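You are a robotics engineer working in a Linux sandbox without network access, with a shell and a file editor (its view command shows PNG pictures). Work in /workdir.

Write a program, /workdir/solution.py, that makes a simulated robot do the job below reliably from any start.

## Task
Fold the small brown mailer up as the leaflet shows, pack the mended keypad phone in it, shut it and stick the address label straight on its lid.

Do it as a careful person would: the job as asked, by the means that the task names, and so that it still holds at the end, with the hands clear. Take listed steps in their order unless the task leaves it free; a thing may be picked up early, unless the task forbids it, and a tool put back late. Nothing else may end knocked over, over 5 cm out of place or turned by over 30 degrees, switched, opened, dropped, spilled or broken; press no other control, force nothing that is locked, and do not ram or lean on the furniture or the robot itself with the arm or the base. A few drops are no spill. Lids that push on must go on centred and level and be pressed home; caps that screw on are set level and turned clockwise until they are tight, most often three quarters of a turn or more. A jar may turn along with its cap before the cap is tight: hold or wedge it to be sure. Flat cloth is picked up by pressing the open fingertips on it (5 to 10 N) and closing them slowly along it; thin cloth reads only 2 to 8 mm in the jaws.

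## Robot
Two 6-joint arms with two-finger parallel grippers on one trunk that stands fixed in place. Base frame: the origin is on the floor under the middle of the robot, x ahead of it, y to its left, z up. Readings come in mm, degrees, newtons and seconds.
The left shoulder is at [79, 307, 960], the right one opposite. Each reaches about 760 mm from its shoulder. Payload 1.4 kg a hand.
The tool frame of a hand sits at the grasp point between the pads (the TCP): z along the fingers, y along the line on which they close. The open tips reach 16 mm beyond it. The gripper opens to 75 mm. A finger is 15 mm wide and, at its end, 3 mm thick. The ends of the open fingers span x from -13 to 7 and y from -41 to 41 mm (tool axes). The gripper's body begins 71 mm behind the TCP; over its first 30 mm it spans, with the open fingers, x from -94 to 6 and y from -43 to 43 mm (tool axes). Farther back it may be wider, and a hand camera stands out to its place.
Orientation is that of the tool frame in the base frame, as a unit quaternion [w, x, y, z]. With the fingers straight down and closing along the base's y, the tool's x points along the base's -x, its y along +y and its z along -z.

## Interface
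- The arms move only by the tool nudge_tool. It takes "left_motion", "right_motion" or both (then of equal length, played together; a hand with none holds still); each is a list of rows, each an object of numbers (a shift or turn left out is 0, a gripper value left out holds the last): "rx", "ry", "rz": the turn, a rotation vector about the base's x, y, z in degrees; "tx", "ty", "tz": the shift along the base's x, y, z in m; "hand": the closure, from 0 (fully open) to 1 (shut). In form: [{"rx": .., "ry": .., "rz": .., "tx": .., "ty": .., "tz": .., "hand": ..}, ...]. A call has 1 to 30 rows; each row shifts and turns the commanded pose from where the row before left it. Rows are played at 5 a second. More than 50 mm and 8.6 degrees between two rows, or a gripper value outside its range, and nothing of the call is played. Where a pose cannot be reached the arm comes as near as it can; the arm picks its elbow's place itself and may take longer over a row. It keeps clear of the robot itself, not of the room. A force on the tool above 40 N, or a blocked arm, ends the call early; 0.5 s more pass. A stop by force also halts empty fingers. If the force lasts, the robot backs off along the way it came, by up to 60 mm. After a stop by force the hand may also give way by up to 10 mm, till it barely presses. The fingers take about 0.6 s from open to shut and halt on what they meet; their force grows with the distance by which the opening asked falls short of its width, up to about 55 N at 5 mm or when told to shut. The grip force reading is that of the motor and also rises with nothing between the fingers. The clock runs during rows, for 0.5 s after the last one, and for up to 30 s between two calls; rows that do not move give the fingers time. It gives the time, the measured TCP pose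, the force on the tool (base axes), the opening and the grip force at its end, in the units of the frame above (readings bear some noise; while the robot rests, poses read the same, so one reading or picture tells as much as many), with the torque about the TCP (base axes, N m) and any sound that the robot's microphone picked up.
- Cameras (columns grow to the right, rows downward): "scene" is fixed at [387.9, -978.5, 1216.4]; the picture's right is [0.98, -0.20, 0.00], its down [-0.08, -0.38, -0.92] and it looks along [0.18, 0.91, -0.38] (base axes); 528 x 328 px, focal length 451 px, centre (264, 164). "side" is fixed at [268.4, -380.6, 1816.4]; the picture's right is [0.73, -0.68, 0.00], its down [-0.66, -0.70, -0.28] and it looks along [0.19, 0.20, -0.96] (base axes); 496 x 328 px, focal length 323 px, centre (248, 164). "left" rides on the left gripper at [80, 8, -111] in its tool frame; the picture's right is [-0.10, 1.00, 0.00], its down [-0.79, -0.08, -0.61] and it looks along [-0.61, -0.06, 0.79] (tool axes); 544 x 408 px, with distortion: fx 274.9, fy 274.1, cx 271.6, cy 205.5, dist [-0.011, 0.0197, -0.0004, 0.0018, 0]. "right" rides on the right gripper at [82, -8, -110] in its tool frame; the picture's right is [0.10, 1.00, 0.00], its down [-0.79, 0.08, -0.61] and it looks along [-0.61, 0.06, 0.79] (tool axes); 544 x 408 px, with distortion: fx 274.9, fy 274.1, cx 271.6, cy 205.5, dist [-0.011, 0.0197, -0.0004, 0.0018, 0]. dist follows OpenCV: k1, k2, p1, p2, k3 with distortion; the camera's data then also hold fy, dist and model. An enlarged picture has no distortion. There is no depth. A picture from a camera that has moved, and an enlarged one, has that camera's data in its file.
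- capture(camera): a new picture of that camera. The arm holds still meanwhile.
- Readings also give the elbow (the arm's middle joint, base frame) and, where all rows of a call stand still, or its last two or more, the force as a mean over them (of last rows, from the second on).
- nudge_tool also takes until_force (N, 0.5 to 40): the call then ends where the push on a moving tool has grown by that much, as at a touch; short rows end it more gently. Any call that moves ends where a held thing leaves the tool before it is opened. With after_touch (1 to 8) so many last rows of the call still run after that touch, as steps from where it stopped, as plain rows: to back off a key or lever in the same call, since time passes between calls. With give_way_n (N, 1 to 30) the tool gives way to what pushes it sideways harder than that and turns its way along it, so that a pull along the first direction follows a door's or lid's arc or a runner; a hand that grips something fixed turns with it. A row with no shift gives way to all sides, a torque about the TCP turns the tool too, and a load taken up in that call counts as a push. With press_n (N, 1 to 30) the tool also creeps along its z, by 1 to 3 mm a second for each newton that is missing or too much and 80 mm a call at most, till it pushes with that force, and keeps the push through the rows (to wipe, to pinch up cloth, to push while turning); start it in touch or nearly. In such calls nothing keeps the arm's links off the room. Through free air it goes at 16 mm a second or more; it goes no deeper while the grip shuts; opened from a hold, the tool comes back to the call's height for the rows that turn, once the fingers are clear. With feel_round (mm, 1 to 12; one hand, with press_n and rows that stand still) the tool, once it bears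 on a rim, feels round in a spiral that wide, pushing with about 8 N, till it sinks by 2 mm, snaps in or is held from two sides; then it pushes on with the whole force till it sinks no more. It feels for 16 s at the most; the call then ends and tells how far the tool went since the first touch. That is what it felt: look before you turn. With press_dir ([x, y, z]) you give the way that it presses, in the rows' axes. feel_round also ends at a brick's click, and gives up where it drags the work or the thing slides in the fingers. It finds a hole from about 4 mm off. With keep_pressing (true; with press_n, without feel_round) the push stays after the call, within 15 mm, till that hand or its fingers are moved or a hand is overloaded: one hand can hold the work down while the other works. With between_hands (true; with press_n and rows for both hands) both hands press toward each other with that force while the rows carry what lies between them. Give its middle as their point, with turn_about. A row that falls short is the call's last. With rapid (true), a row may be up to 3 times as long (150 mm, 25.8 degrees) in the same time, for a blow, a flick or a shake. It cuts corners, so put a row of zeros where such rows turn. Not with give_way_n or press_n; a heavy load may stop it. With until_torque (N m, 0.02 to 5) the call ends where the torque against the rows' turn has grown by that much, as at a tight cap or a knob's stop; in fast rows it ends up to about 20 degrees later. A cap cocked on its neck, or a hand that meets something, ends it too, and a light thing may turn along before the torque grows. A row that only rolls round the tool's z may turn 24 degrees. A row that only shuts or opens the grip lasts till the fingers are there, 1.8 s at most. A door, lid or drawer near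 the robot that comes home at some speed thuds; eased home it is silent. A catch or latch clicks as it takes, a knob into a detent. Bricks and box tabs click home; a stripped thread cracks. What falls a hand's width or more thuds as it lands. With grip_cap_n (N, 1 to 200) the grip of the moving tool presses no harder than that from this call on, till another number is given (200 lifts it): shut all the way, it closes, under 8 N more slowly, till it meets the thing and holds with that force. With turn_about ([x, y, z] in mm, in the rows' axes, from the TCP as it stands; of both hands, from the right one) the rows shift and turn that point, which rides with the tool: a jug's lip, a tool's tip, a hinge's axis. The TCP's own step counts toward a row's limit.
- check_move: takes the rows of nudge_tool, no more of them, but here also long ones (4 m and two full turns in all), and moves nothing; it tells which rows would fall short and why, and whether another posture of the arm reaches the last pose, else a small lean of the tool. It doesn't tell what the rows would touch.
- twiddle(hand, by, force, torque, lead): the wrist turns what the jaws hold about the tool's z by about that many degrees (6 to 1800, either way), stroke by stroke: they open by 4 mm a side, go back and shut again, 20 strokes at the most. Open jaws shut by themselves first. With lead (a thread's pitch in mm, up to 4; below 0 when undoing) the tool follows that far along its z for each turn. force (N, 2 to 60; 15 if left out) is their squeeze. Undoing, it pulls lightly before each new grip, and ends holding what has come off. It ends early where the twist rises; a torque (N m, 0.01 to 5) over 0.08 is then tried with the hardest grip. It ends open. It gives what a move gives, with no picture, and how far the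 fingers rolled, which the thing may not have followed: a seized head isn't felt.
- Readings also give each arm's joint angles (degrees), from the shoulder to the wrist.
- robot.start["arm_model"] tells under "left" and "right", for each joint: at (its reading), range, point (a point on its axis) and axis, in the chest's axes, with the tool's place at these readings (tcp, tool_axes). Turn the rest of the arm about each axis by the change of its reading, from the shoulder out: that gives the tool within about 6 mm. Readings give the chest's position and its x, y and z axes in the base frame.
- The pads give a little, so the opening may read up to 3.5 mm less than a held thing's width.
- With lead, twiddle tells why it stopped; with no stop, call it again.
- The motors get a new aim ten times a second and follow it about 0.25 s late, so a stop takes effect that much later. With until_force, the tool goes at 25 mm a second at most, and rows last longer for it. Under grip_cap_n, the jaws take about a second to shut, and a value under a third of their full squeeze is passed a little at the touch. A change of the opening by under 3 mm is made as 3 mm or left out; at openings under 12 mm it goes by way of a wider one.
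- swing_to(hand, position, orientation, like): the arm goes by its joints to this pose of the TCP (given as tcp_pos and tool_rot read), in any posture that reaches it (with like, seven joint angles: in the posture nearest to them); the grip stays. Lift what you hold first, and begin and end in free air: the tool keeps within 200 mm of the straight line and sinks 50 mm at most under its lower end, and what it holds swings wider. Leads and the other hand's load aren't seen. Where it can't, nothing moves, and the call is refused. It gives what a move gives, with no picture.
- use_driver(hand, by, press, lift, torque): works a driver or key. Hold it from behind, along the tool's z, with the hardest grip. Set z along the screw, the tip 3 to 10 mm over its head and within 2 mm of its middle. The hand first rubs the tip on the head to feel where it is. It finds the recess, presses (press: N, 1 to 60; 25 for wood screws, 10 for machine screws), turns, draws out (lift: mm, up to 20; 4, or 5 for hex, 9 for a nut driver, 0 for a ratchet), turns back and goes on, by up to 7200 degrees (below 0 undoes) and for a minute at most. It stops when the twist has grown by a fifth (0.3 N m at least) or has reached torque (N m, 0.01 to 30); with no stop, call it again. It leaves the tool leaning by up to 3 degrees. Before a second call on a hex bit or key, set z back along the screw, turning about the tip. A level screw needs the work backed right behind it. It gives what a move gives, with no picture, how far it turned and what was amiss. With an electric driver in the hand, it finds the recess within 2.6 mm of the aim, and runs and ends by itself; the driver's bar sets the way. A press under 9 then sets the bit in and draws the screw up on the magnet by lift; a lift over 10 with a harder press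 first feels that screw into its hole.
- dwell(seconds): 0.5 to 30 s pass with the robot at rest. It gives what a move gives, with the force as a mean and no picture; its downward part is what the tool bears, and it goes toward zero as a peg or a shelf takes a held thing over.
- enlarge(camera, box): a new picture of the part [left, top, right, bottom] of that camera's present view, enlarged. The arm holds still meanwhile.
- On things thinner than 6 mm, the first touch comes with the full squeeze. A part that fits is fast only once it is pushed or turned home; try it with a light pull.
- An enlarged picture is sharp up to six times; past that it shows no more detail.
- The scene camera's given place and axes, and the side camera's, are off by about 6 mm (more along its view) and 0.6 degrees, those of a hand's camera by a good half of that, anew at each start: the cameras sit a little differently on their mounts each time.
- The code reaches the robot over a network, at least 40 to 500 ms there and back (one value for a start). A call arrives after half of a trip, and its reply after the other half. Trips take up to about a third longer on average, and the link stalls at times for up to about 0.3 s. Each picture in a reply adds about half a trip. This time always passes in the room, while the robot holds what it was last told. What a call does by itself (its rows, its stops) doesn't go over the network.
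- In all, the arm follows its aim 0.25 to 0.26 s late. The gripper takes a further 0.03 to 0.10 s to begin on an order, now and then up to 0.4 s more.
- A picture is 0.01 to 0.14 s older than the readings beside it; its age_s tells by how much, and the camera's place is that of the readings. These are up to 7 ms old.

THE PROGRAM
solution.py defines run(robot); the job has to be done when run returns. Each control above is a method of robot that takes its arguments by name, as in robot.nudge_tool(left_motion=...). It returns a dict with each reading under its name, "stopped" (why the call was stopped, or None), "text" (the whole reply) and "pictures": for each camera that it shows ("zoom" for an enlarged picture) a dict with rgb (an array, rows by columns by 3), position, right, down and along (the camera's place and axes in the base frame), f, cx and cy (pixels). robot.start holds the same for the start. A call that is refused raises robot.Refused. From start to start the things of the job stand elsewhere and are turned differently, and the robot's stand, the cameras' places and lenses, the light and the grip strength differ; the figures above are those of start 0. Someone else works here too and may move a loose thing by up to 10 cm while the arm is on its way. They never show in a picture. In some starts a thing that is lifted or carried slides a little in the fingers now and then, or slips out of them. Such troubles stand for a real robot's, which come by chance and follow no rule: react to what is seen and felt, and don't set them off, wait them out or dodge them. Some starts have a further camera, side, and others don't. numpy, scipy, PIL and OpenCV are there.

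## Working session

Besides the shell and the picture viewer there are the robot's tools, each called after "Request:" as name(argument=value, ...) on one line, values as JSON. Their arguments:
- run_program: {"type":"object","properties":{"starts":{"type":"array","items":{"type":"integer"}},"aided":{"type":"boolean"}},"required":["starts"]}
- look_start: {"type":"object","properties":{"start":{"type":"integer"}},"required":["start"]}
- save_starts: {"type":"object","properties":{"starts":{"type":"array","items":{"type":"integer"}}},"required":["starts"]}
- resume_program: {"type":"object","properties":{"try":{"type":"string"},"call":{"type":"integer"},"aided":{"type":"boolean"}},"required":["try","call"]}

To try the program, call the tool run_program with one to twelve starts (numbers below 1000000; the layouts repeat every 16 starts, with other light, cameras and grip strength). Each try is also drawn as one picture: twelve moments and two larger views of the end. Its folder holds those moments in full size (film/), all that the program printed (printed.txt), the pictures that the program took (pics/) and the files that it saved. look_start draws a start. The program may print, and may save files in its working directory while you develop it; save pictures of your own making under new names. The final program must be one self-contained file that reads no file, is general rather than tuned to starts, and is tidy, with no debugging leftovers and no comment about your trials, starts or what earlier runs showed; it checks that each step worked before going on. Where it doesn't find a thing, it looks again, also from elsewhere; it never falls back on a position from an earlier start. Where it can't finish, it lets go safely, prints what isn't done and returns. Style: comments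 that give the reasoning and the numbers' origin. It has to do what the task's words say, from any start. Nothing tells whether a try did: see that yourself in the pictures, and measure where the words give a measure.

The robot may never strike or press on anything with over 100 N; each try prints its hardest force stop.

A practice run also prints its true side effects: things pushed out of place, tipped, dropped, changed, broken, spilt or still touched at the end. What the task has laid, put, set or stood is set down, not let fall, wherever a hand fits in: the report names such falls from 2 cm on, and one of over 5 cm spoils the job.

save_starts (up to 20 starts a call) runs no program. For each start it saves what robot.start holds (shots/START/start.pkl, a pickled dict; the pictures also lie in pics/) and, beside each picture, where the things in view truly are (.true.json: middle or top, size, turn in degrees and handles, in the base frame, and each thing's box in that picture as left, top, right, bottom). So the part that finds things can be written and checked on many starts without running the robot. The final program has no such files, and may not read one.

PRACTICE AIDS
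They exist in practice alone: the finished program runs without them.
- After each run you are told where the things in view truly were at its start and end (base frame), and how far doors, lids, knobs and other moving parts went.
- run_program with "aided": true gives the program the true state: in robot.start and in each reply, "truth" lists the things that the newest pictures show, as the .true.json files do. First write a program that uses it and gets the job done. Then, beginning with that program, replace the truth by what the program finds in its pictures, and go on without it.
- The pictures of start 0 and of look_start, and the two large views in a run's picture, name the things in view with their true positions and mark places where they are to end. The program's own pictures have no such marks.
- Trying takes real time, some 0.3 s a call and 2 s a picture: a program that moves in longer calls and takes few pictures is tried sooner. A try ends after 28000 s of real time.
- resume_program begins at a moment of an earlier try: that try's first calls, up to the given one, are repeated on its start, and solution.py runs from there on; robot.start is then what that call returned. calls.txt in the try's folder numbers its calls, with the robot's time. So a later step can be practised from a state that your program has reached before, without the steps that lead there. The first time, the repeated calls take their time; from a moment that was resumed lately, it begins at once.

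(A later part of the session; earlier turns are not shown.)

View /workdir/view/a.png

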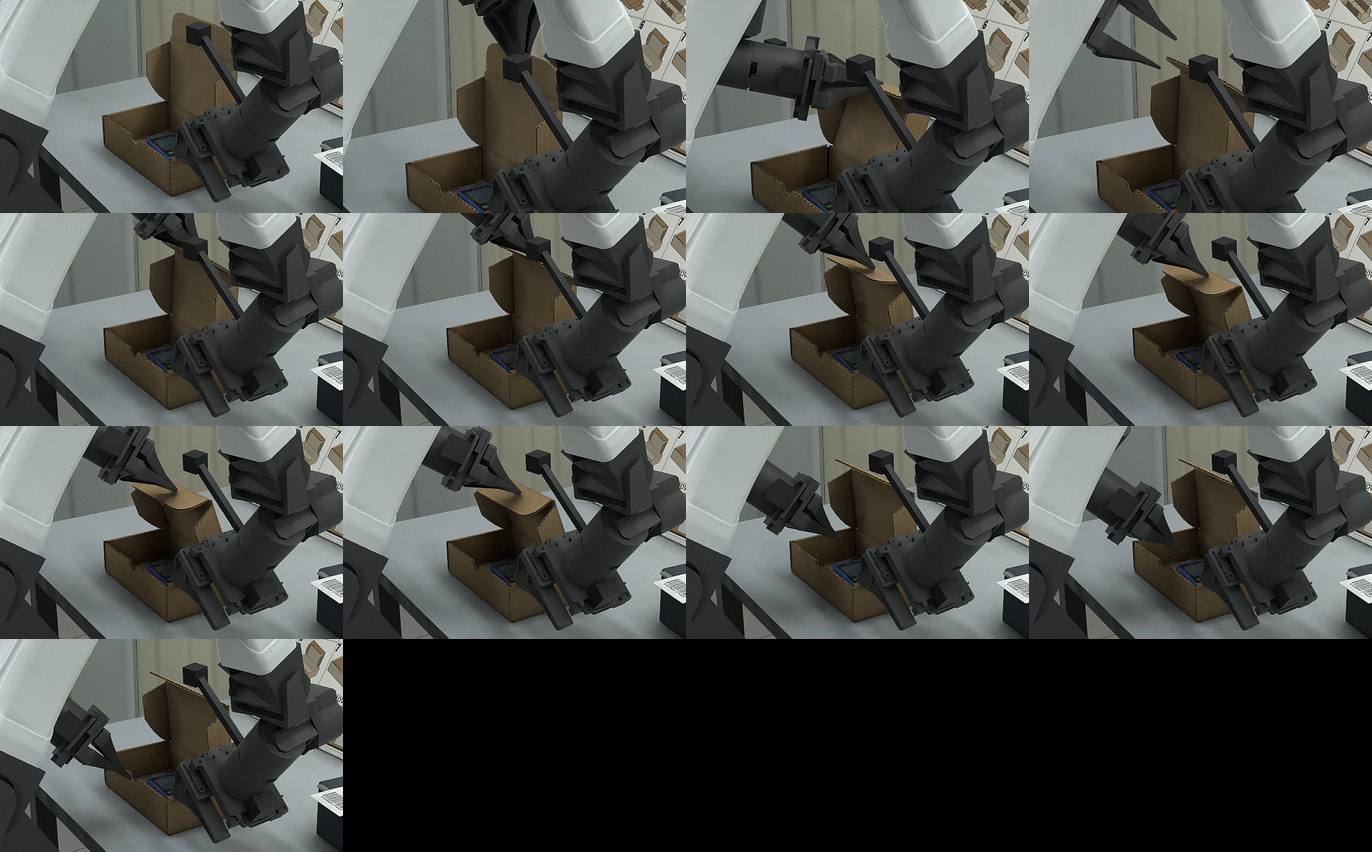

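```bash
cd /workdir && ls runs/059_start10/pics | tail -32 && cat dev/card.py && cat tools/last.sh tools/mont.py
```

```text
751_zoom.json
751_zoom.png
752_side.json
752_side.png
755_zoom.json
755_zoom.png
756_side.json
756_side.png
758_zoom.json
758_zoom.png
759_side.json
759_side.png
761_zoom.json
761_zoom.png
762_side.json
762_side.png
764_zoom.json
764_zoom.png
765_side.json
765_side.png
767_zoom.json
767_zoom.png
768_side.json
768_side.png
770_zoom.json
770_zoom.png
771_side.json
771_side.png
773_zoom.json
773_zoom.png
774_side.json
774_side.png
from rig import *
# name: parent, point on the crease, outward direction when flat, outline (flat coordinates)
def _panels():
    P={'base':(None,None,None,[(-93,-54),(93,-54),(93,54),(-93,54)]),
       'front':('base',(0,-54),(0,-1),[(-90.8,-54),(-90.8,-102),(-11,-102),(-8,-94),(0,-91),(8,-94),(11,-102),(90.8,-102),(90.8,-54)]),
       'back':('base',(0,54),(0,1),[(90.8,54),(90.8,101.7),(-90.8,101.7),(-90.8,54)]),
       'lid':('back',(0,102),(0,1),[(82.4,102),(82.4,206.5),(-82.4,206.5),(-82.4,102)]),
       'tuck':('lid',(0,207),(0,1),[(77.5,207),(77.5,228.5),(75.2,235.8),(70.8,242),(64.6,246.2),(57.5,248.4),(-57.5,248.4),(-64.6,246.2),(-70.8,242),(-75.2,235.8),(-77.5,228.5),(-77.5,207)])}
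    ear=[(90,57.3),(137,57.3),(140,60.5),(140,84.4),(114,98.4),(90,100)]
    half={'fear':('front',90,[(x,-y) for x,y in ear[::-1]]),'bear':('back',90,ear),
          'out':('base',93,[(93,-55.1),(141,-55.1),(141,55.1),(93,55.1)]),
          'top':('out',141,[(141,-51.6),(148,-51.3),(148,51.3),(141,51.6)]),
          'in':('top',148,[(148,-51.3),(194.3,-48.5),(194.3,-38),(196.4,-36.5),(196.4,-20.5),(194.3,-19),(194.3,19),(196.4,20.5),(196.4,36.5),(194.3,38),(194.3,48.5),(148,51.3)]),
          'wing':('lid',82,[(82,105.5),(89,106.8),(100,113.9),(109.6,126.3),(116.4,139.3),(121,149.3),(121,186.5),(82,200.2)])}
    for S,s in (('R',1),('L',-1)):
        for n,(par,x,poly) in half.items(): P[S+n]=(S+par if par in half else par,(s*x,0),(s,0),[(s*a,b) for a,b in poly[::s]])
    return {n:(a,b,c,np.array(d,float)) for n,(a,b,c,d) in P.items()}
PANELS=_panels(); CREASES=[n for n in PANELS if n!='base']
def frames(A):
    """flat coordinates -> mailer frame (top face of the base z=0), per panel"""
    T={}
    for n,(par,p,o,_) in PANELS.items():
        if par is None: R=rot([1,0,0],A.get('tilt',0)); c=np.array([0,-54,-3.]); T[n]=pose(R,c-R@c); continue
        R=rot([o[1],-o[0],0],A.get(n,0)); c=np.array([*p,-1.5]); T[n]=T[par]@pose(R,c-R@c)
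    return T
def poly_dist(poly,p):
    a=poly[None]; e=np.roll(poly,-1,0)[None]-a; d=p[:,None]-a
    t=np.clip((d*e).sum(2)/(e*e).sum(2),0,1); D=np.linalg.norm(d-t[...,None]*e,axis=2).min(1)
    cr=((a[...,1]>p[:,None,1])!=(a[...,1]+e[...,1]>p[:,None,1]))&(d[...,0]<e[...,0]*d[...,1]/np.where(e[...,1]==0,1,e[...,1]))
    return np.where(cr.sum(1)%2==1,0,D)
def card_gap(B,A,skip=()):
    """B: spheres in the mailer frame; per panel clearance"""
    out={}
    for n,T in frames(A).items():
        if n in skip: continue
        p=app(inv(T),B[:,:3]); out[n]=(np.hypot(poly_dist(PANELS[n][3],p[:,:2]),np.maximum(np.abs(p[:,2]+1.5)-1.5,0))-B[:,3]).min()
    return out
#!/bin/bash
# usage: last.sh [pattern] [cols] [scale]
cd /workdir; D=$(ls -d runs/* | tail -1); echo $D; cat $D/log.txt; tail -5 $D/printed.txt
[ -n "$1" ] && python3 tools/mont.py view/a.png ${2:-3} ${3:-1} $(ls $D/pics/*$1.png | grep -v '/000_')
exit 0
import sys
from PIL import Image
def mont(files,out,cols=2,scale=1.0):
    ims=[Image.open(f).convert('RGB') for f in files]
    ims=[i.resize((int(i.width*scale),int(i.height*scale)),Image.LANCZOS) for i in ims]
    w=max(i.width for i in ims);h=max(i.height for i in ims)
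    rows=(len(ims)+cols-1)//cols
    W=Image.new('RGB',(w*cols,h*rows))
    for k,i in enumerate(ims): W.paste(i,((k%cols)*w,(k//cols)*h))
    W.save(out)
if __name__=='__main__':
    mont(sys.argv[4:],sys.argv[1],int(sys.argv[2]),float(sys.argv[3]))
```

```bash
cd /workdir && sed -n 188,285p dev/job.py
```

```text
            t=np.clip((th-b)/max(100-b,10),0,1); f=tilt*(1-t); A={'front':th}; dd=np.interp(th,[30,70],[d,max(d,12)])
            p=s.edge_path('front',X,-102,A,dd,f,out) if th<90-f else s.spot('front',X,-102+dd,0,A)
            return p,A,t,np.interp(th,[40,95],[75,36])
        w0=key(b)[3]; keys=[(p0+out*(d*.6+8)+Z*35,{},0,w0),(p0+out*(d*.6+8),{},0,w0)]+[key(th) for th in ths]
        rest=.6*top-10; p,A,t,wr=key(rest); keys+=[(p+out*12,A,t,wr),(p+out*12+Z*35,A,t,wr)]
        T,w,F,st=s.plan_push(a,keys,[20+15*(b>30),tilt,90,40,5,90],[10,0,0,10,5,0],out,('front',),'front')
        H=s.plan_hold(o,[10,20,25,-10,60],[30,20,20,25,80],st,cloud(a,T,w))
        s.travel(a,T[0],w0,grip_cap_n=200); s.hold(o,H); s.run(a,T[1:2],step=8); s.report(a,T[1],F[1]); s.drive(a,[shift(T[2],-s.M[:3,:3]@out*2)],F[2],[-out],0,step=4,tol=3,n=1)
        R0,R1=[(inv(s.M)@T[k])[:3,:3] for k in (2,-3)]; sg=np.sign(F[0][1])
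        def state(th,off=0):
            p,A,t,w=key(th); R=rv2R(R2rv(R1@R0.T)*t)@R0; n=np.array([0,np.sin(th*RAD),np.cos(th*RAD)]); return s.M@at(R,p-n*off,TIP+[0,sg*w/2,0]),w,n
        def along(th):
            T,w,n=state(th); return inv(s.M)@T,TIP+[0,sg*w/2,0],w,n
        N=.5
        for top in tops: N=s.follow(a,along,b,top,14,.05,N); s.look('top %d'%top); b=top
        for t in dwell: s.g.call('dwell',seconds=t); s.look('dwelt')
        b=.58*(top-13)-4; K=[state(th,6) for th in np.linspace(top,b,5)[1:]]
        s.run(a,[k[0] for k in K],step=10,w=[k[1] for k in K]); s.look('rest',guess={'front':b+4+8*len(dwell)})
        s.run(a,[shift(a.goal,Z*40)],step=14); s.unhold(o)
    def plan_sweep(s,a,key,us,entry,leave,like,span,touch,tag):
        """key(u): tip point, angles, share of the way, opening, direction"""
        def dense(K): return [(p[0]*(1-f)+q[0]*f,(p if f<.5 else q)[1],p[2]*(1-f)+q[2]*f,p[3]*(1-f)+q[3]*f) for p,q in zip(K,K[1:]) for f in (0,1/3,2/3)]+K[-1:]
        entry=dense(entry); leave=dense(leave); keys=entry+[key(u) for u in us]+leave; P=np.array([k[0] for k in keys],float); t=np.array([k[2] for k in keys],float)[:,None]; w=np.array([k[3] for k in keys],float); states=[{**s.A,**k[1]} for k in keys]
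        make=lambda x:poses(hand_rot(-a.side,x[:,None,:3]*(1-t)+x[:,None,3:]*t),np.broadcast_to(P,(len(x),)+P.shape),TIP)
        T,x=s.best(a,make,like,span,w,states,touch,tag=tag); L=inv(s.M)@T
        def along(u):
            p,_,t,w,n=key(u); return at(hand_rot(-a.side,x[:3]*(1-t)+x[3:]*t),p),TIP,w,n
        return along,L[:len(entry)],L[len(L)-len(leave):],cloud(a,T,w),states
    def plan_nudge(s,a,name):
        side=-a.side; b=s.A[name]-14; key=s.wall_key(name,b,side*(62 if name=='front' else 70),38 if name=='front' else 34); k=key(b,10); away=[side*25,0,45] if name=='front' else [side*60,0,0]
        like,span=([25,15,10,25,15,10],[20,20,60,20,20,60]) if name=='front' else ([50,-15,0,50,-15,0],[20,25,80,20,25,80])
        return name,b,s.plan_sweep(a,key,np.linspace(b,95,3),[(k[0]+away,*k[1:]),k],[k,(k[0]+away,*k[1:])],like,span,(name,'lid','Rbear','Lbear','Rfear','Lfear'),'nudge')
    def nudge(s,a,name,b,plan):
        along,entry,leave,_,_=plan
        s.travel(a,s.M@entry[0],0,grip_cap_n=20,rest=0); s.run(a,s.M@entry[1:],step=12,free=True)
        s.follow(a,along,b,96,20,.05,.5,most=4,tol=2); s.look('nudge')
        s.run(a,s.M@leave,step=8); s.look('rest')
    def ears(s,side,top=162,nudge=False):
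        a=s.arm(side); o=s.mate(a); S='R' if side>0 else 'L'; plans=[]
        for name,sy,like,span in ((S+'bear',1,[55,0,40,45,20,40],[20,25,70,25,25,70]),(S+'fear',-1,[20,5,20,25,0,20],[20,20,60,20,20,60])):
            b=s.A.get(name,0)
            if b>84: continue
            def key(u,off=5,name=name,sy=sy,b=b):
                A={name:u}; return s.spot(name,side*128,sy*69,off,A),A,np.clip((u-b)/(top-b),0,1),0,frames({**s.A,**A})[name][:3,2]
            k0=key(b,16); k1=key(90,14); away=np.array([side*40,0,30]) if sy>0 else Z*45
            plans.append((name,b,s.plan_sweep(a,key,np.linspace(b,top,8),[(k0[0]+away,*k0[1:]),k0],[k1,(k1[0]+[side*15,0,42],*k1[1:])],like,span,(name,),name)))
        A0=dict(s.A); s.A.update({S+'bear':80,S+'fear':80}); more=[s.plan_nudge(a,n) for n in ('front','back')[:2*nudge]]; s.A=A0
        H=s.plan_hold(o,[15,0,20,80],[25,10,20,40],[s.A],sum((p[2][3] for p in plans+more),[])); s.hold(o,H)
        for name,b,(along,entry,leave,_,_) in plans:
            s.travel(a,s.M@entry[0],0,grip_cap_n=20,rest=0); s.run(a,s.M@entry[1:],step=12,free=True)
            s.follow(a,along,b-8,top,42,.008,.4,most=5,tol=3); s.g.call('dwell',seconds=6); s.look(name,(side*90,0,20),50)
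            s.run(a,[s.M@along(u)[0] for u in (130,105)]+list(s.M@leave),step=12); s.look('rest',guess={name:90})
        for p in more: s.nudge(a,*p)
        s.park(a); s.unhold(o)
    def compliance(s,a,pt):
        T,J=a.kin.jac(a.q); A=J[:3]+np.cross(J[3:].T,T[:3,:3]@pt).T; return A@np.diag(1/KP+SAG)@A.T/1000
    def guide(s,a,key,us,F=(0,0,0),most=12,tol=5,tag='',watch=()):
        """key(u): pose in the mailer frame, point, opening"""
        R=s.M[:3,:3]; F=np.array(F,float); seen=[]
        for prev,u in zip(us,us[1:]):
            for n in range(3):
                K=[key(v) for v in np.linspace(prev,u,3)[1:]]; prev=u
                s.g.play({a.name:[s.M@k[0] for k in K]},grip={a.name:[k[2] for k in K]},force={a.name:[*(R@F),*K[-1][1]]},free=False,rest=0)
                T,pt,w=K[-1]; e=(app(T,pt)-s.tip(a.name,pt))*(not s.dry); C=R.T@s.compliance(a,pt)@R
                seen.append('%.1f:F%.0f,%.0f e%.0f,%.0f w%.0f'%(u,F[0],F[2],e[0],e[2],a.width-w))
                if s.g.last['stopped']: log('  guide',*seen); return F
                d=np.linalg.solve(C+np.eye(3)*.5,e*[1,0,1]); d*=min(1,2.5/np.linalg.norm(d+1e-9)); F=F+d*.55; F*=min(1,most/np.linalg.norm(F+1e-9))
                if np.hypot(e[0],e[2])<(tol if u==us[-1] else 2*tol): break
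            if u in watch: log('  guide',' | '.join(seen)); seen=[]; s.look('u %d'%u,(-a.side*100,0,40),45)
        log('  guide',' | '.join(seen)); return F
    def lift_side(s,side,Y=-6):
        a=s.arm(side); o=s.mate(a); S='R' if side>0 else 'L'; b=s.A[S+'in']; X=np.array([side,0,0.]); lean=38
        d0=min((s.spot(S+'in',side*194.3,Y,0,{})[2]+1)/np.cos(lean*RAD),14)
        # out, in, lean, opening, overlap, stand-off
        K=np.array([[0,b,lean,60,d0,0],[4,(b+46)/2,lean,55,d0,0],[6,46,lean,45,d0+2,0],[6,46,lean,24,24,0],[6,46,lean,3,24,0],[30,40,20,3,24,0],[55,32,3,3,24,0],[78,22,-10,3,24,0]],float)
        def key(u,x):
            k=[np.interp(u,np.arange(len(K)),c) for c in K.T]; A={S+'out':k[0],S+'top':0,S+'in':k[1]}; pt=np.array([0,-side*k[3]/2,16-k[4]]); p=s.spot(S+'in',side*194.3,Y,0,A)
            n=np.cross(p-s.spot(S+('in' if u<3 else 'out'),side*(148 if u<3 else 93),Y,-1.5,A),[0,side,0]); f=np.interp(u,[4,7],[0,1])
            return at(rot([0,1,0],side*k[2])@rot([1,0,0],x[0]*(1-f)+x[1]*f)@FRONT,p,pt),pt,k[3]*(k[3]>3),n/np.linalg.norm(n),A
        us=np.arange(len(K)); states=[{**s.A,**key(u,(0,0))[4]} for u in us]
        T,x=s.best(a,lambda x:np.array([[key(u,v[[0,0]])[0] for u in us] for v in x]),[5],[20],K[:,3],states,(S+'in',S+'top',S+'out'),tag='lift')
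        along=lambda u:key(u,x[[0,0]])[:4]; P=lambda u:s.M@along(u)[0]
        H=s.plan_hold(o,[20,-4,25,60],[25,10,25,60],[s.A],cloud(a,T,K[:,3]),30); out=s.M[:3,:3]@X
        s.hold(o,H,w=30)
        s.travel(a,shift(T[0],out*22+Z*35),60,grip_cap_n=200,rest=0); s.run(a,[shift(T[0],out*16)],step=10,free=True); s.run(a,[T[0]],step=5); s.report(a,T[0],along(0)[1])
        s.follow(a,along,0,2,1,.8,.5,most=5,tol=3); s.look('scooped',(side*150,0,20),30)
        s.run(a,[P(3)],w=24,force=s.M[:3,:3]@along(3)[3]*1.5,rest=0); s.run(a,[P(4)],w=0,step=3,rest=4,grip_cap_n=30); log('  clamp',a.width); s.look('clamped',(side*150,0,20),30)
        s.follow(a,along,4,7,.75,.3,3,most=9,tol=3); s.g.call('dwell',seconds=3); s.look('lifted',(side*120,0,40),40)
        s.run(a,[P(6),P(5.4)],step=8,rest=0); s.g.play({a.name:[a.goal]*2},grip={a.name:45},free=False,rest=0); s.run(a,[shift(a.goal,-a.goal[:3,2]*45)],step=14)
        s.look('rest',(side*120,0,40),40,guess={S+'out':42,S+'in':30})
    def side(s,side,Y=-4,watch=(),rails=False,held=False):
        a=s.arm(side); o=s.mate(a); S='R' if side>0 else 'L'; b=[s.A[S+n] for n in ('out','top','in')]; X=np.array([side,0,0.])
        # out, top, in, r, stand-off, lean, outer finger's X
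        K=np.array([[*b,18,14,42,44],[*b,18,2,42,44],[78,b[1]+8,b[2]+6,15,2,44,50],[95,max(b[1]+8,16),max(b[2]+6,42),14,1,44,52],[97,42,48,15,1,42,48],
                    [90,55,55,17,1,45,98],[88,66,70,17,0,46,96.5],[89,72,85,20,0,26,95.5],[90,70,104,24,0,0,94.5]],float)
        def state(k):
            A={S+'out':k[0],S+'top':k[1],S+'in':k[2]}; return A,s.spot(S+'in',side*(148+k[3]),Y,k[4],A)
        W=[k[6] if k[6]<80 else (k[6]-side*state(k)[1][0])/np.cos(k[5]*RAD) for k in K]; K=np.c_[K,W]
```

```bash
cd /workdir && P=runs/059_start10/pics && python3 tools/mont.py view/a.png 3 1 $P/755_zoom.png $P/758_zoom.png $P/761_zoom.png $P/764_zoom.png $P/762_side.png $P/774_side.png && ls runs/059_start10/film
```

```text
00_931s.png
01_931s.png
02_931s.png
03_981s.png
04_981s.png
05_981s.png
06_981s.png
07_981s.png
08_981s.png
09_992s.png
10_992s.png
11_992s.png
```

View /workdir/view/a.png

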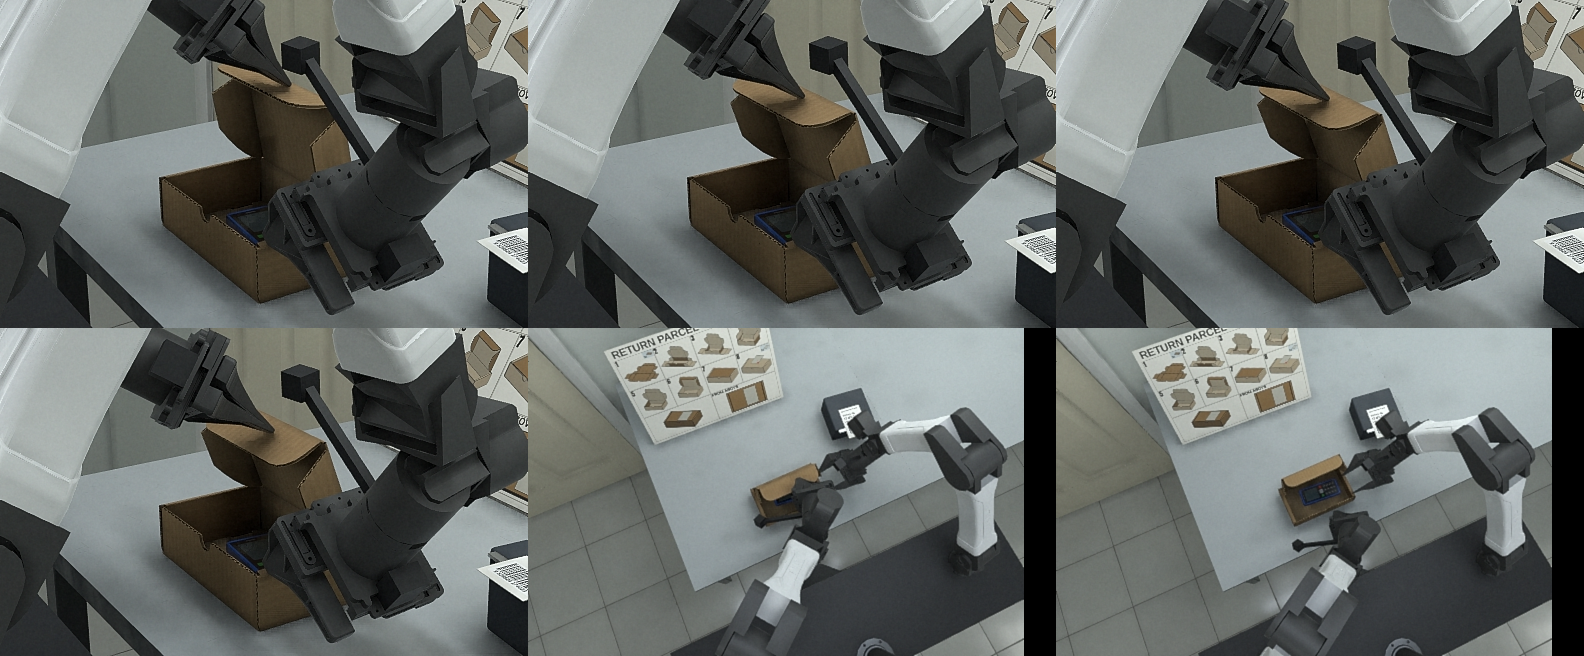

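```bash
cd /workdir && cat dev/plan.py dev/geo.py dev/ex.py tools/dry.sh
```

```text
from ex import *
Z=np.array([0,0,1.])
def shift(T,d): return pose(T[:3,:3],T[:3,3]+d)
def poses(R,p,pt):
    R=np.asarray(R); p=np.asarray(p,float)-(R@np.asarray(pt,float)[...,None])[...,0]
    T=np.zeros(p.shape[:-1]+(4,4)); T[...,:3,:3]=R; T[...,:3,3]=p; T[...,3,3]=1; return T
FRONT=tool([0,0,-1],x=[0,-1,0])
def hand_rot(side,lbs):
    lbs=np.asarray(lbs,float); e=lbs.reshape(-1,3)[:,[1,0,2]]*[1,side,side]
    return (Rot.from_euler('XYZ',e,degrees=True).as_matrix()@FRONT).reshape(lbs.shape[:-1]+(3,3))
WRIST=np.array([-44,0,-166.3])
def ik_many(a,T):
    """joint angles, margin to the limits in degrees, and the points of elbow and J4"""
    s=a.side; R=T[...,:3,:3]; W=R@WRIST+T[...,:3,3]-[60,300*s,960]
    phi=np.arctan2(W[...,1],W[...,0]); u=np.stack([np.cos(phi),np.sin(phi),0*phi],-1); v=np.cross(Z,u)
    z=R[...,2]; x=R[...,0]; q5=np.arccos(np.clip(-s*(z*v).sum(-1),-1,1)); p=np.arctan2((z*u).sum(-1),z[...,2])%(2*np.pi)
    n=u*np.cos(p)[...,None]-Z*np.sin(p)[...,None]; e=u*np.sin(p)[...,None]+Z*np.cos(p)[...,None]
    q6=np.arctan2(-(x*np.cross(-s*z,n)*-1).sum(-1),(x*n).sum(-1))
    J4=W-74*e; r=(J4*u).sum(-1)-20; h=J4[...,2]; c=(r*r+h*h-264**2-252.2**2)/(2*264*252.2); b=np.arccos(np.clip(c,-1,1))
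    q2=np.arctan2(r,h)-np.arctan2(252.2*np.sin(b),264+252.2*np.cos(b)); q3=b+13.76*RAD
    q=np.stack([-s*phi,q2,q3,p-q2-q3,q5,q6],-1)
    m=np.minimum(q-a.kin.lim[:,0],a.kin.lim[:,1]-q).min(-1)/RAD; m=np.minimum(m,(516.2-np.hypot(r,h))/2)
    O=np.array([60,300*s,960.]); elbow=O+u*(20+264*np.sin(q2))[...,None]+Z*264*np.cos(q2)[...,None]
    return q,m,elbow,J4+O,W+O,n
def _hand():
    S=[]
    for sy in (-1,1):
        for z in (13,5,-5,-17,-30,-44,-60):
            th=3+(16-z)*0.2; x0=-13-max(0,4-z)*1.05 if z<10 else -5
            for x in np.linspace(6-th/2,x0+th/2,int(max(2,(6-x0)/max(th,8)+1))): S.append([x,sy*th/2,z,th/2+1,sy,0 if z>-10 else 3])
    for x in (-80,-56,-32,-8):
        for y in (-30,-10,10,30): S.append([x,y,-85,15,0,6])
    for z in (-110,-135,-160,-185): S.append([-44,0,z,31,0,10])
    for x in (0,20,40,60): S.append([x,0,-113,7,0,12])
    S.append([88,0,-120,22,0,8])
    return np.array(S)
HAND=_hand(); FINGER=np.r_[HAND[:,4]!=0,[False]*8]; RADII=np.r_[HAND[:,3],33,33,42,40,40,40,40,40]; NEED=np.r_[HAND[:,5],[12]*8]
def shape(a,T,w):
    q,m,elbow,J4,W,n=ik_many(a,T); L=HAND[:,:3]+np.asarray(w,float)[...,None,None]/2*HAND[:,4:5]*[0,1,0]
    P=L@np.swapaxes(T[...,:3,:3],-1,-2)+T[...,None,:3,3]
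    arm=[W-n*45,W-n*70]+[J4+(elbow-J4)*t for t in (0,.2,.4,.6,.8,1)]
    return np.concatenate([P,np.stack(arm,-2)],-2),m
def _field(poly):
    lo=poly.min(0)-70; n=np.ceil(poly.max(0)+70-lo).astype(int)
    G=np.stack(np.meshgrid(np.arange(n[0]),np.arange(n[1]),indexing='ij'),-1).reshape(-1,2)+lo
    return lo,poly_dist(poly,G).reshape(n).astype(np.float32)
FIELD={n:_field(p[3]) for n,p in PANELS.items()}
def panel_gap(P,F,n):
    p=app(inv(F),P); lo,D=FIELD[n]; ij=np.clip(np.rint(p[...,:2]-lo).astype(int),0,np.array(D.shape)-1)
    return np.hypot(D[ij[...,0],ij[...,1]],np.maximum(np.abs(p[...,2]+1.5)-1.5,0))
def box_gap(P,B,half): return np.linalg.norm(np.maximum(np.abs(app(inv(B),P))-half,0),axis=-1)
class World:
    def __init__(s,M): s.M=M; s.A={}; s.boxes={'trunk':(pose(None,[0,0,426]),np.array([168,900,426]))}
    def room(s,a,T,w,states,touch=(),other=None,why=False):
        """T: [N,K] poses in the base frame; spare clearance per candidate"""
        P,m=shape(a,T,w); r=RADII+NEED; out={'reach':(m-6).min(-1)*1.5}
        for n,(B,half) in s.boxes.items(): out[n]=(box_gap(P,B,half)-r-(4 if n=='trunk' else 10)).min((-1,-2))
        out['table']=(P[...,2]-TABLE-r)[...,NEED>0].min((-1,-2))
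        for k,A in enumerate(states):
            for n,F in frames(A).items():
                if abs(F[2,2]-1)<1e-3 and abs(F[2,3])<3: continue
                d=panel_gap(P[:,k%P.shape[1],None] if len(states)>1 else P,s.M@F,n)-r
                d=(np.where(NEED==0,99,d+12*FINGER) if n in touch else np.where(NEED==0,d+8,d)).min((-1,-2)); out[n]=np.minimum(out.get(n,99),d)
        if other is not None:
            tree=other; out['other']=np.min([t.query(P[...,::1,:],distance_upper_bound=150)[0]-rr-RADII-14 for t,rr in tree],0).min((-1,-2))
        if why: return {k:int(min(v[0],99)) for k,v in sorted(out.items(),key=lambda kv:kv[1][0])[:3]}
        return np.min(list(out.values()),0)
    def best(s,a,make,like,span,w,states,touch=(),other=None,tag='',enough=10,pull=6):
        like=np.array(like,float); span=np.array(span,float); rng=np.random.default_rng(0); X=like[None]; V=np.array([-1e9]); U=rng.uniform(-1,1,(200,len(like))); U[0]=0; keep=U[:0]
        for it in range(5):
            U=np.vstack([keep,U]); V=np.minimum(s.room(a,s.M@make(like+U*span),w,states,touch,other),enough)-pull*np.sqrt((U**2).mean(1))
            o=np.argsort(-V)[:10]; keep=U[o]
            if V[o[0]]>=enough: break
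            U=np.clip(np.repeat(keep,8,0)+rng.normal(0,.25*.7**it,(80,len(like))),-1,1)*(span>0)
        x=like+keep[0]*span; T=s.M@make(x[None]); y=s.room(a,T,w,states,touch,other,True)
        log('  plan',tag,a.name,np.rint(x).astype(int),y); s.spare=min(y.values()); s.worst=min(y,key=y.get)
        assert s.spare>-15 and y.get('reach',0)>-6,y
        return T[0],x
from scipy.spatial import cKDTree
def cloud(a,T,w):
    P=shape(a,np.asarray(T),w)[0].reshape(-1,len(RADII),3)
    return [(cKDTree(P[:,(RADII>lo)&(RADII<=hi)].reshape(-1,3)),hi) for lo,hi in ((0,5),(5,10),(10,15),(15,22),(22,33),(33,42))]
from rig import *
def hand_spheres(w=75):
    S=[]
    for sy in (-1,1):
        for z in (13,5,-5,-17,-30,-44,-60):
            th=3+(16-z)*0.2; x0=-13-max(0,4-z)*1.05 if z<10 else -5
            for x in np.linspace(6-th/2,x0+th/2,int(max(2,(6-x0)/max(th,8)+1))): S.append([x,sy*(w/2+th/2),z,th/2+1])
    for x in (-80,-56,-32,-8):
        for y in (-36,-12,12,36): S.append([x,y,-82,15])
    for z in (-110,-135,-160,-185): S.append([-44,0,z,31])
    for x in (0,20,40,60): S.append([x,0,-113,7])
    S.append([88,0,-120,24])
    return np.array(S)
def body(a,q,w):
    T,pts,axs,_=a.kin.chain(q); S=hand_spheres(w); out=[np.c_[app(T,S[:,:3]),S[:,3]]]
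    c=app(T,[-44,0,-169]); d=pts[4]-c; d-=T[:3,2]*(d@T[:3,2]); d/=np.linalg.norm(d)
    out.append([[*(c+d*50),33],[*(c+d*70),33],[*pts[3],42],[*((pts[3]+pts[4])/2),35]])
    out.append([[*(pts[3]+(pts[2]-pts[3])*t),40] for t in (.2,.4,.6,.8,1)])
    return np.vstack(out)
def gap(A,B): 
    D=np.linalg.norm(A[:,None,:3]-B[None,:,:3],axis=2)-A[:,None,3]-B[None,:,3]; i,j=np.unravel_index(D.argmin(),D.shape); return D[i,j],i,j
def reach(a,T):
    best=None
    for q0 in (np.radians([-35*a.side,20,100,60,90,0]),a.q):
        q,e=a.kin.ik(T,q0,iters=60)
        m=np.min(np.minimum(q-a.kin.lim[:,0],a.kin.lim[:,1]-q))/RAD-e
        if best is None or m>best[1]: best=(q,m)
        if e<1: break
    return best
class Dry:
    """stands in for the robot: reports reach and clearance only"""
    class Refused(Exception): pass
def dry(g):
    def call(name,**kw):
        g.calls+=1
        if name=='nudge_tool':
            for a in g.arms.values(): a.q=a.qg.copy(); a.width=75*(1-a.grip); a.force=np.zeros(3)
            d,i,j=gap(*[body(a,a.q,a.width) for a in g.arms.values()])
            m=[np.min(np.minimum(a.q-a.kin.lim[:,0],a.kin.lim[:,1]-a.q))/RAD for a in g.arms.values()]
            if d<25 or min(m)<6: log('  dry #%d gap %.0f (%d,%d) margins %.0f %.0f'%(g.calls,d,i,j,*m),g.left.q/RAD,g.right.q/RAD)
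        return dict(g.last,pictures={k:None for k in('left','right','side','scene','zoom')},truth=[],stopped=None)
    g.call=call
    for a in g.arms.values(): a.learn=lambda:0
def body_gap(B):
    return np.min(np.hypot(np.maximum(B[:,0]-170,0),np.maximum(B[:,2]-852,0))-B[:,3])
def quality(a,Ts,w=75,other=None):
    m=99
    for T in Ts:
        q,e=reach(a,T); B=body(a,q,w); m=min(m,e,body_gap(B))
        if other is not None: m=min(m,gap(B,other)[0]-8)
        if m<-5: break
    return m
from card import *
def hold_rot(side,lean,back,spin):
    """side +1: right hand. lean: body towards own side; back: body towards the robot; spin 0: camera towards the robot, 90: camera outwards"""
    return rot([1,0,0],back)@rot([0,1,0],side*lean)@rot([0,0,1],side*spin)@tool([0,0,-1],x=[0,-1,0])
def rate(a,M,items,w=0,other=None,tipskip=14):
    """items: (tool pose in mailer frame, angles, panels to skip)"""
    out=dict(reach=99,body=99,card=99,other=99,table=99); worst=None
    for T,A,skip in items:
        q,e=reach(a,M@T); out['reach']=min(out['reach'],e)
        if e<-3: break
        B=body(a,q,w); out['body']=min(out['body'],body_gap(B))
        if other is not None: out['other']=min(out['other'],gap(B,other)[0])
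        Bm=np.c_[app(inv(M),B[:,:3]),B[:,3]]; loc=app(inv(T),Bm[:,:3]); Bm=Bm[loc[:,2]<16-tipskip]
        out['table']=min(out['table'],(Bm[:,2]-Bm[:,3]+3).min())
        c=card_gap(Bm,A,skip); n=min(c,key=c.get)
        if c[n]<out['card']: out['card']=c[n]; worst=n
    return {k:int(v) for k,v in out.items()},worst
from geo import *
import os
def begin(robot,run,ck,start):
    g,kw=load(robot,f'/workdir/runs/{run}/ck_{ck}.pkl')
    g.cams={k:v for k,v in pickle.load(open(f'/workdir/shots/{start}/start.pkl','rb'))['pictures'].items() if k not in HANDS}
    if robot is None: dry(g)
    return g,kw
#!/bin/bash
mkdir -p /tmp/dry; cd /tmp/dry; rm -f log.txt; touch log.txt; python3 -c "
import sys; sys.path.insert(0,'/workdir'); import solution; solution.run(None)"; grep -E "${1:-!!|dry}" log.txt | head -${2:-30}
```

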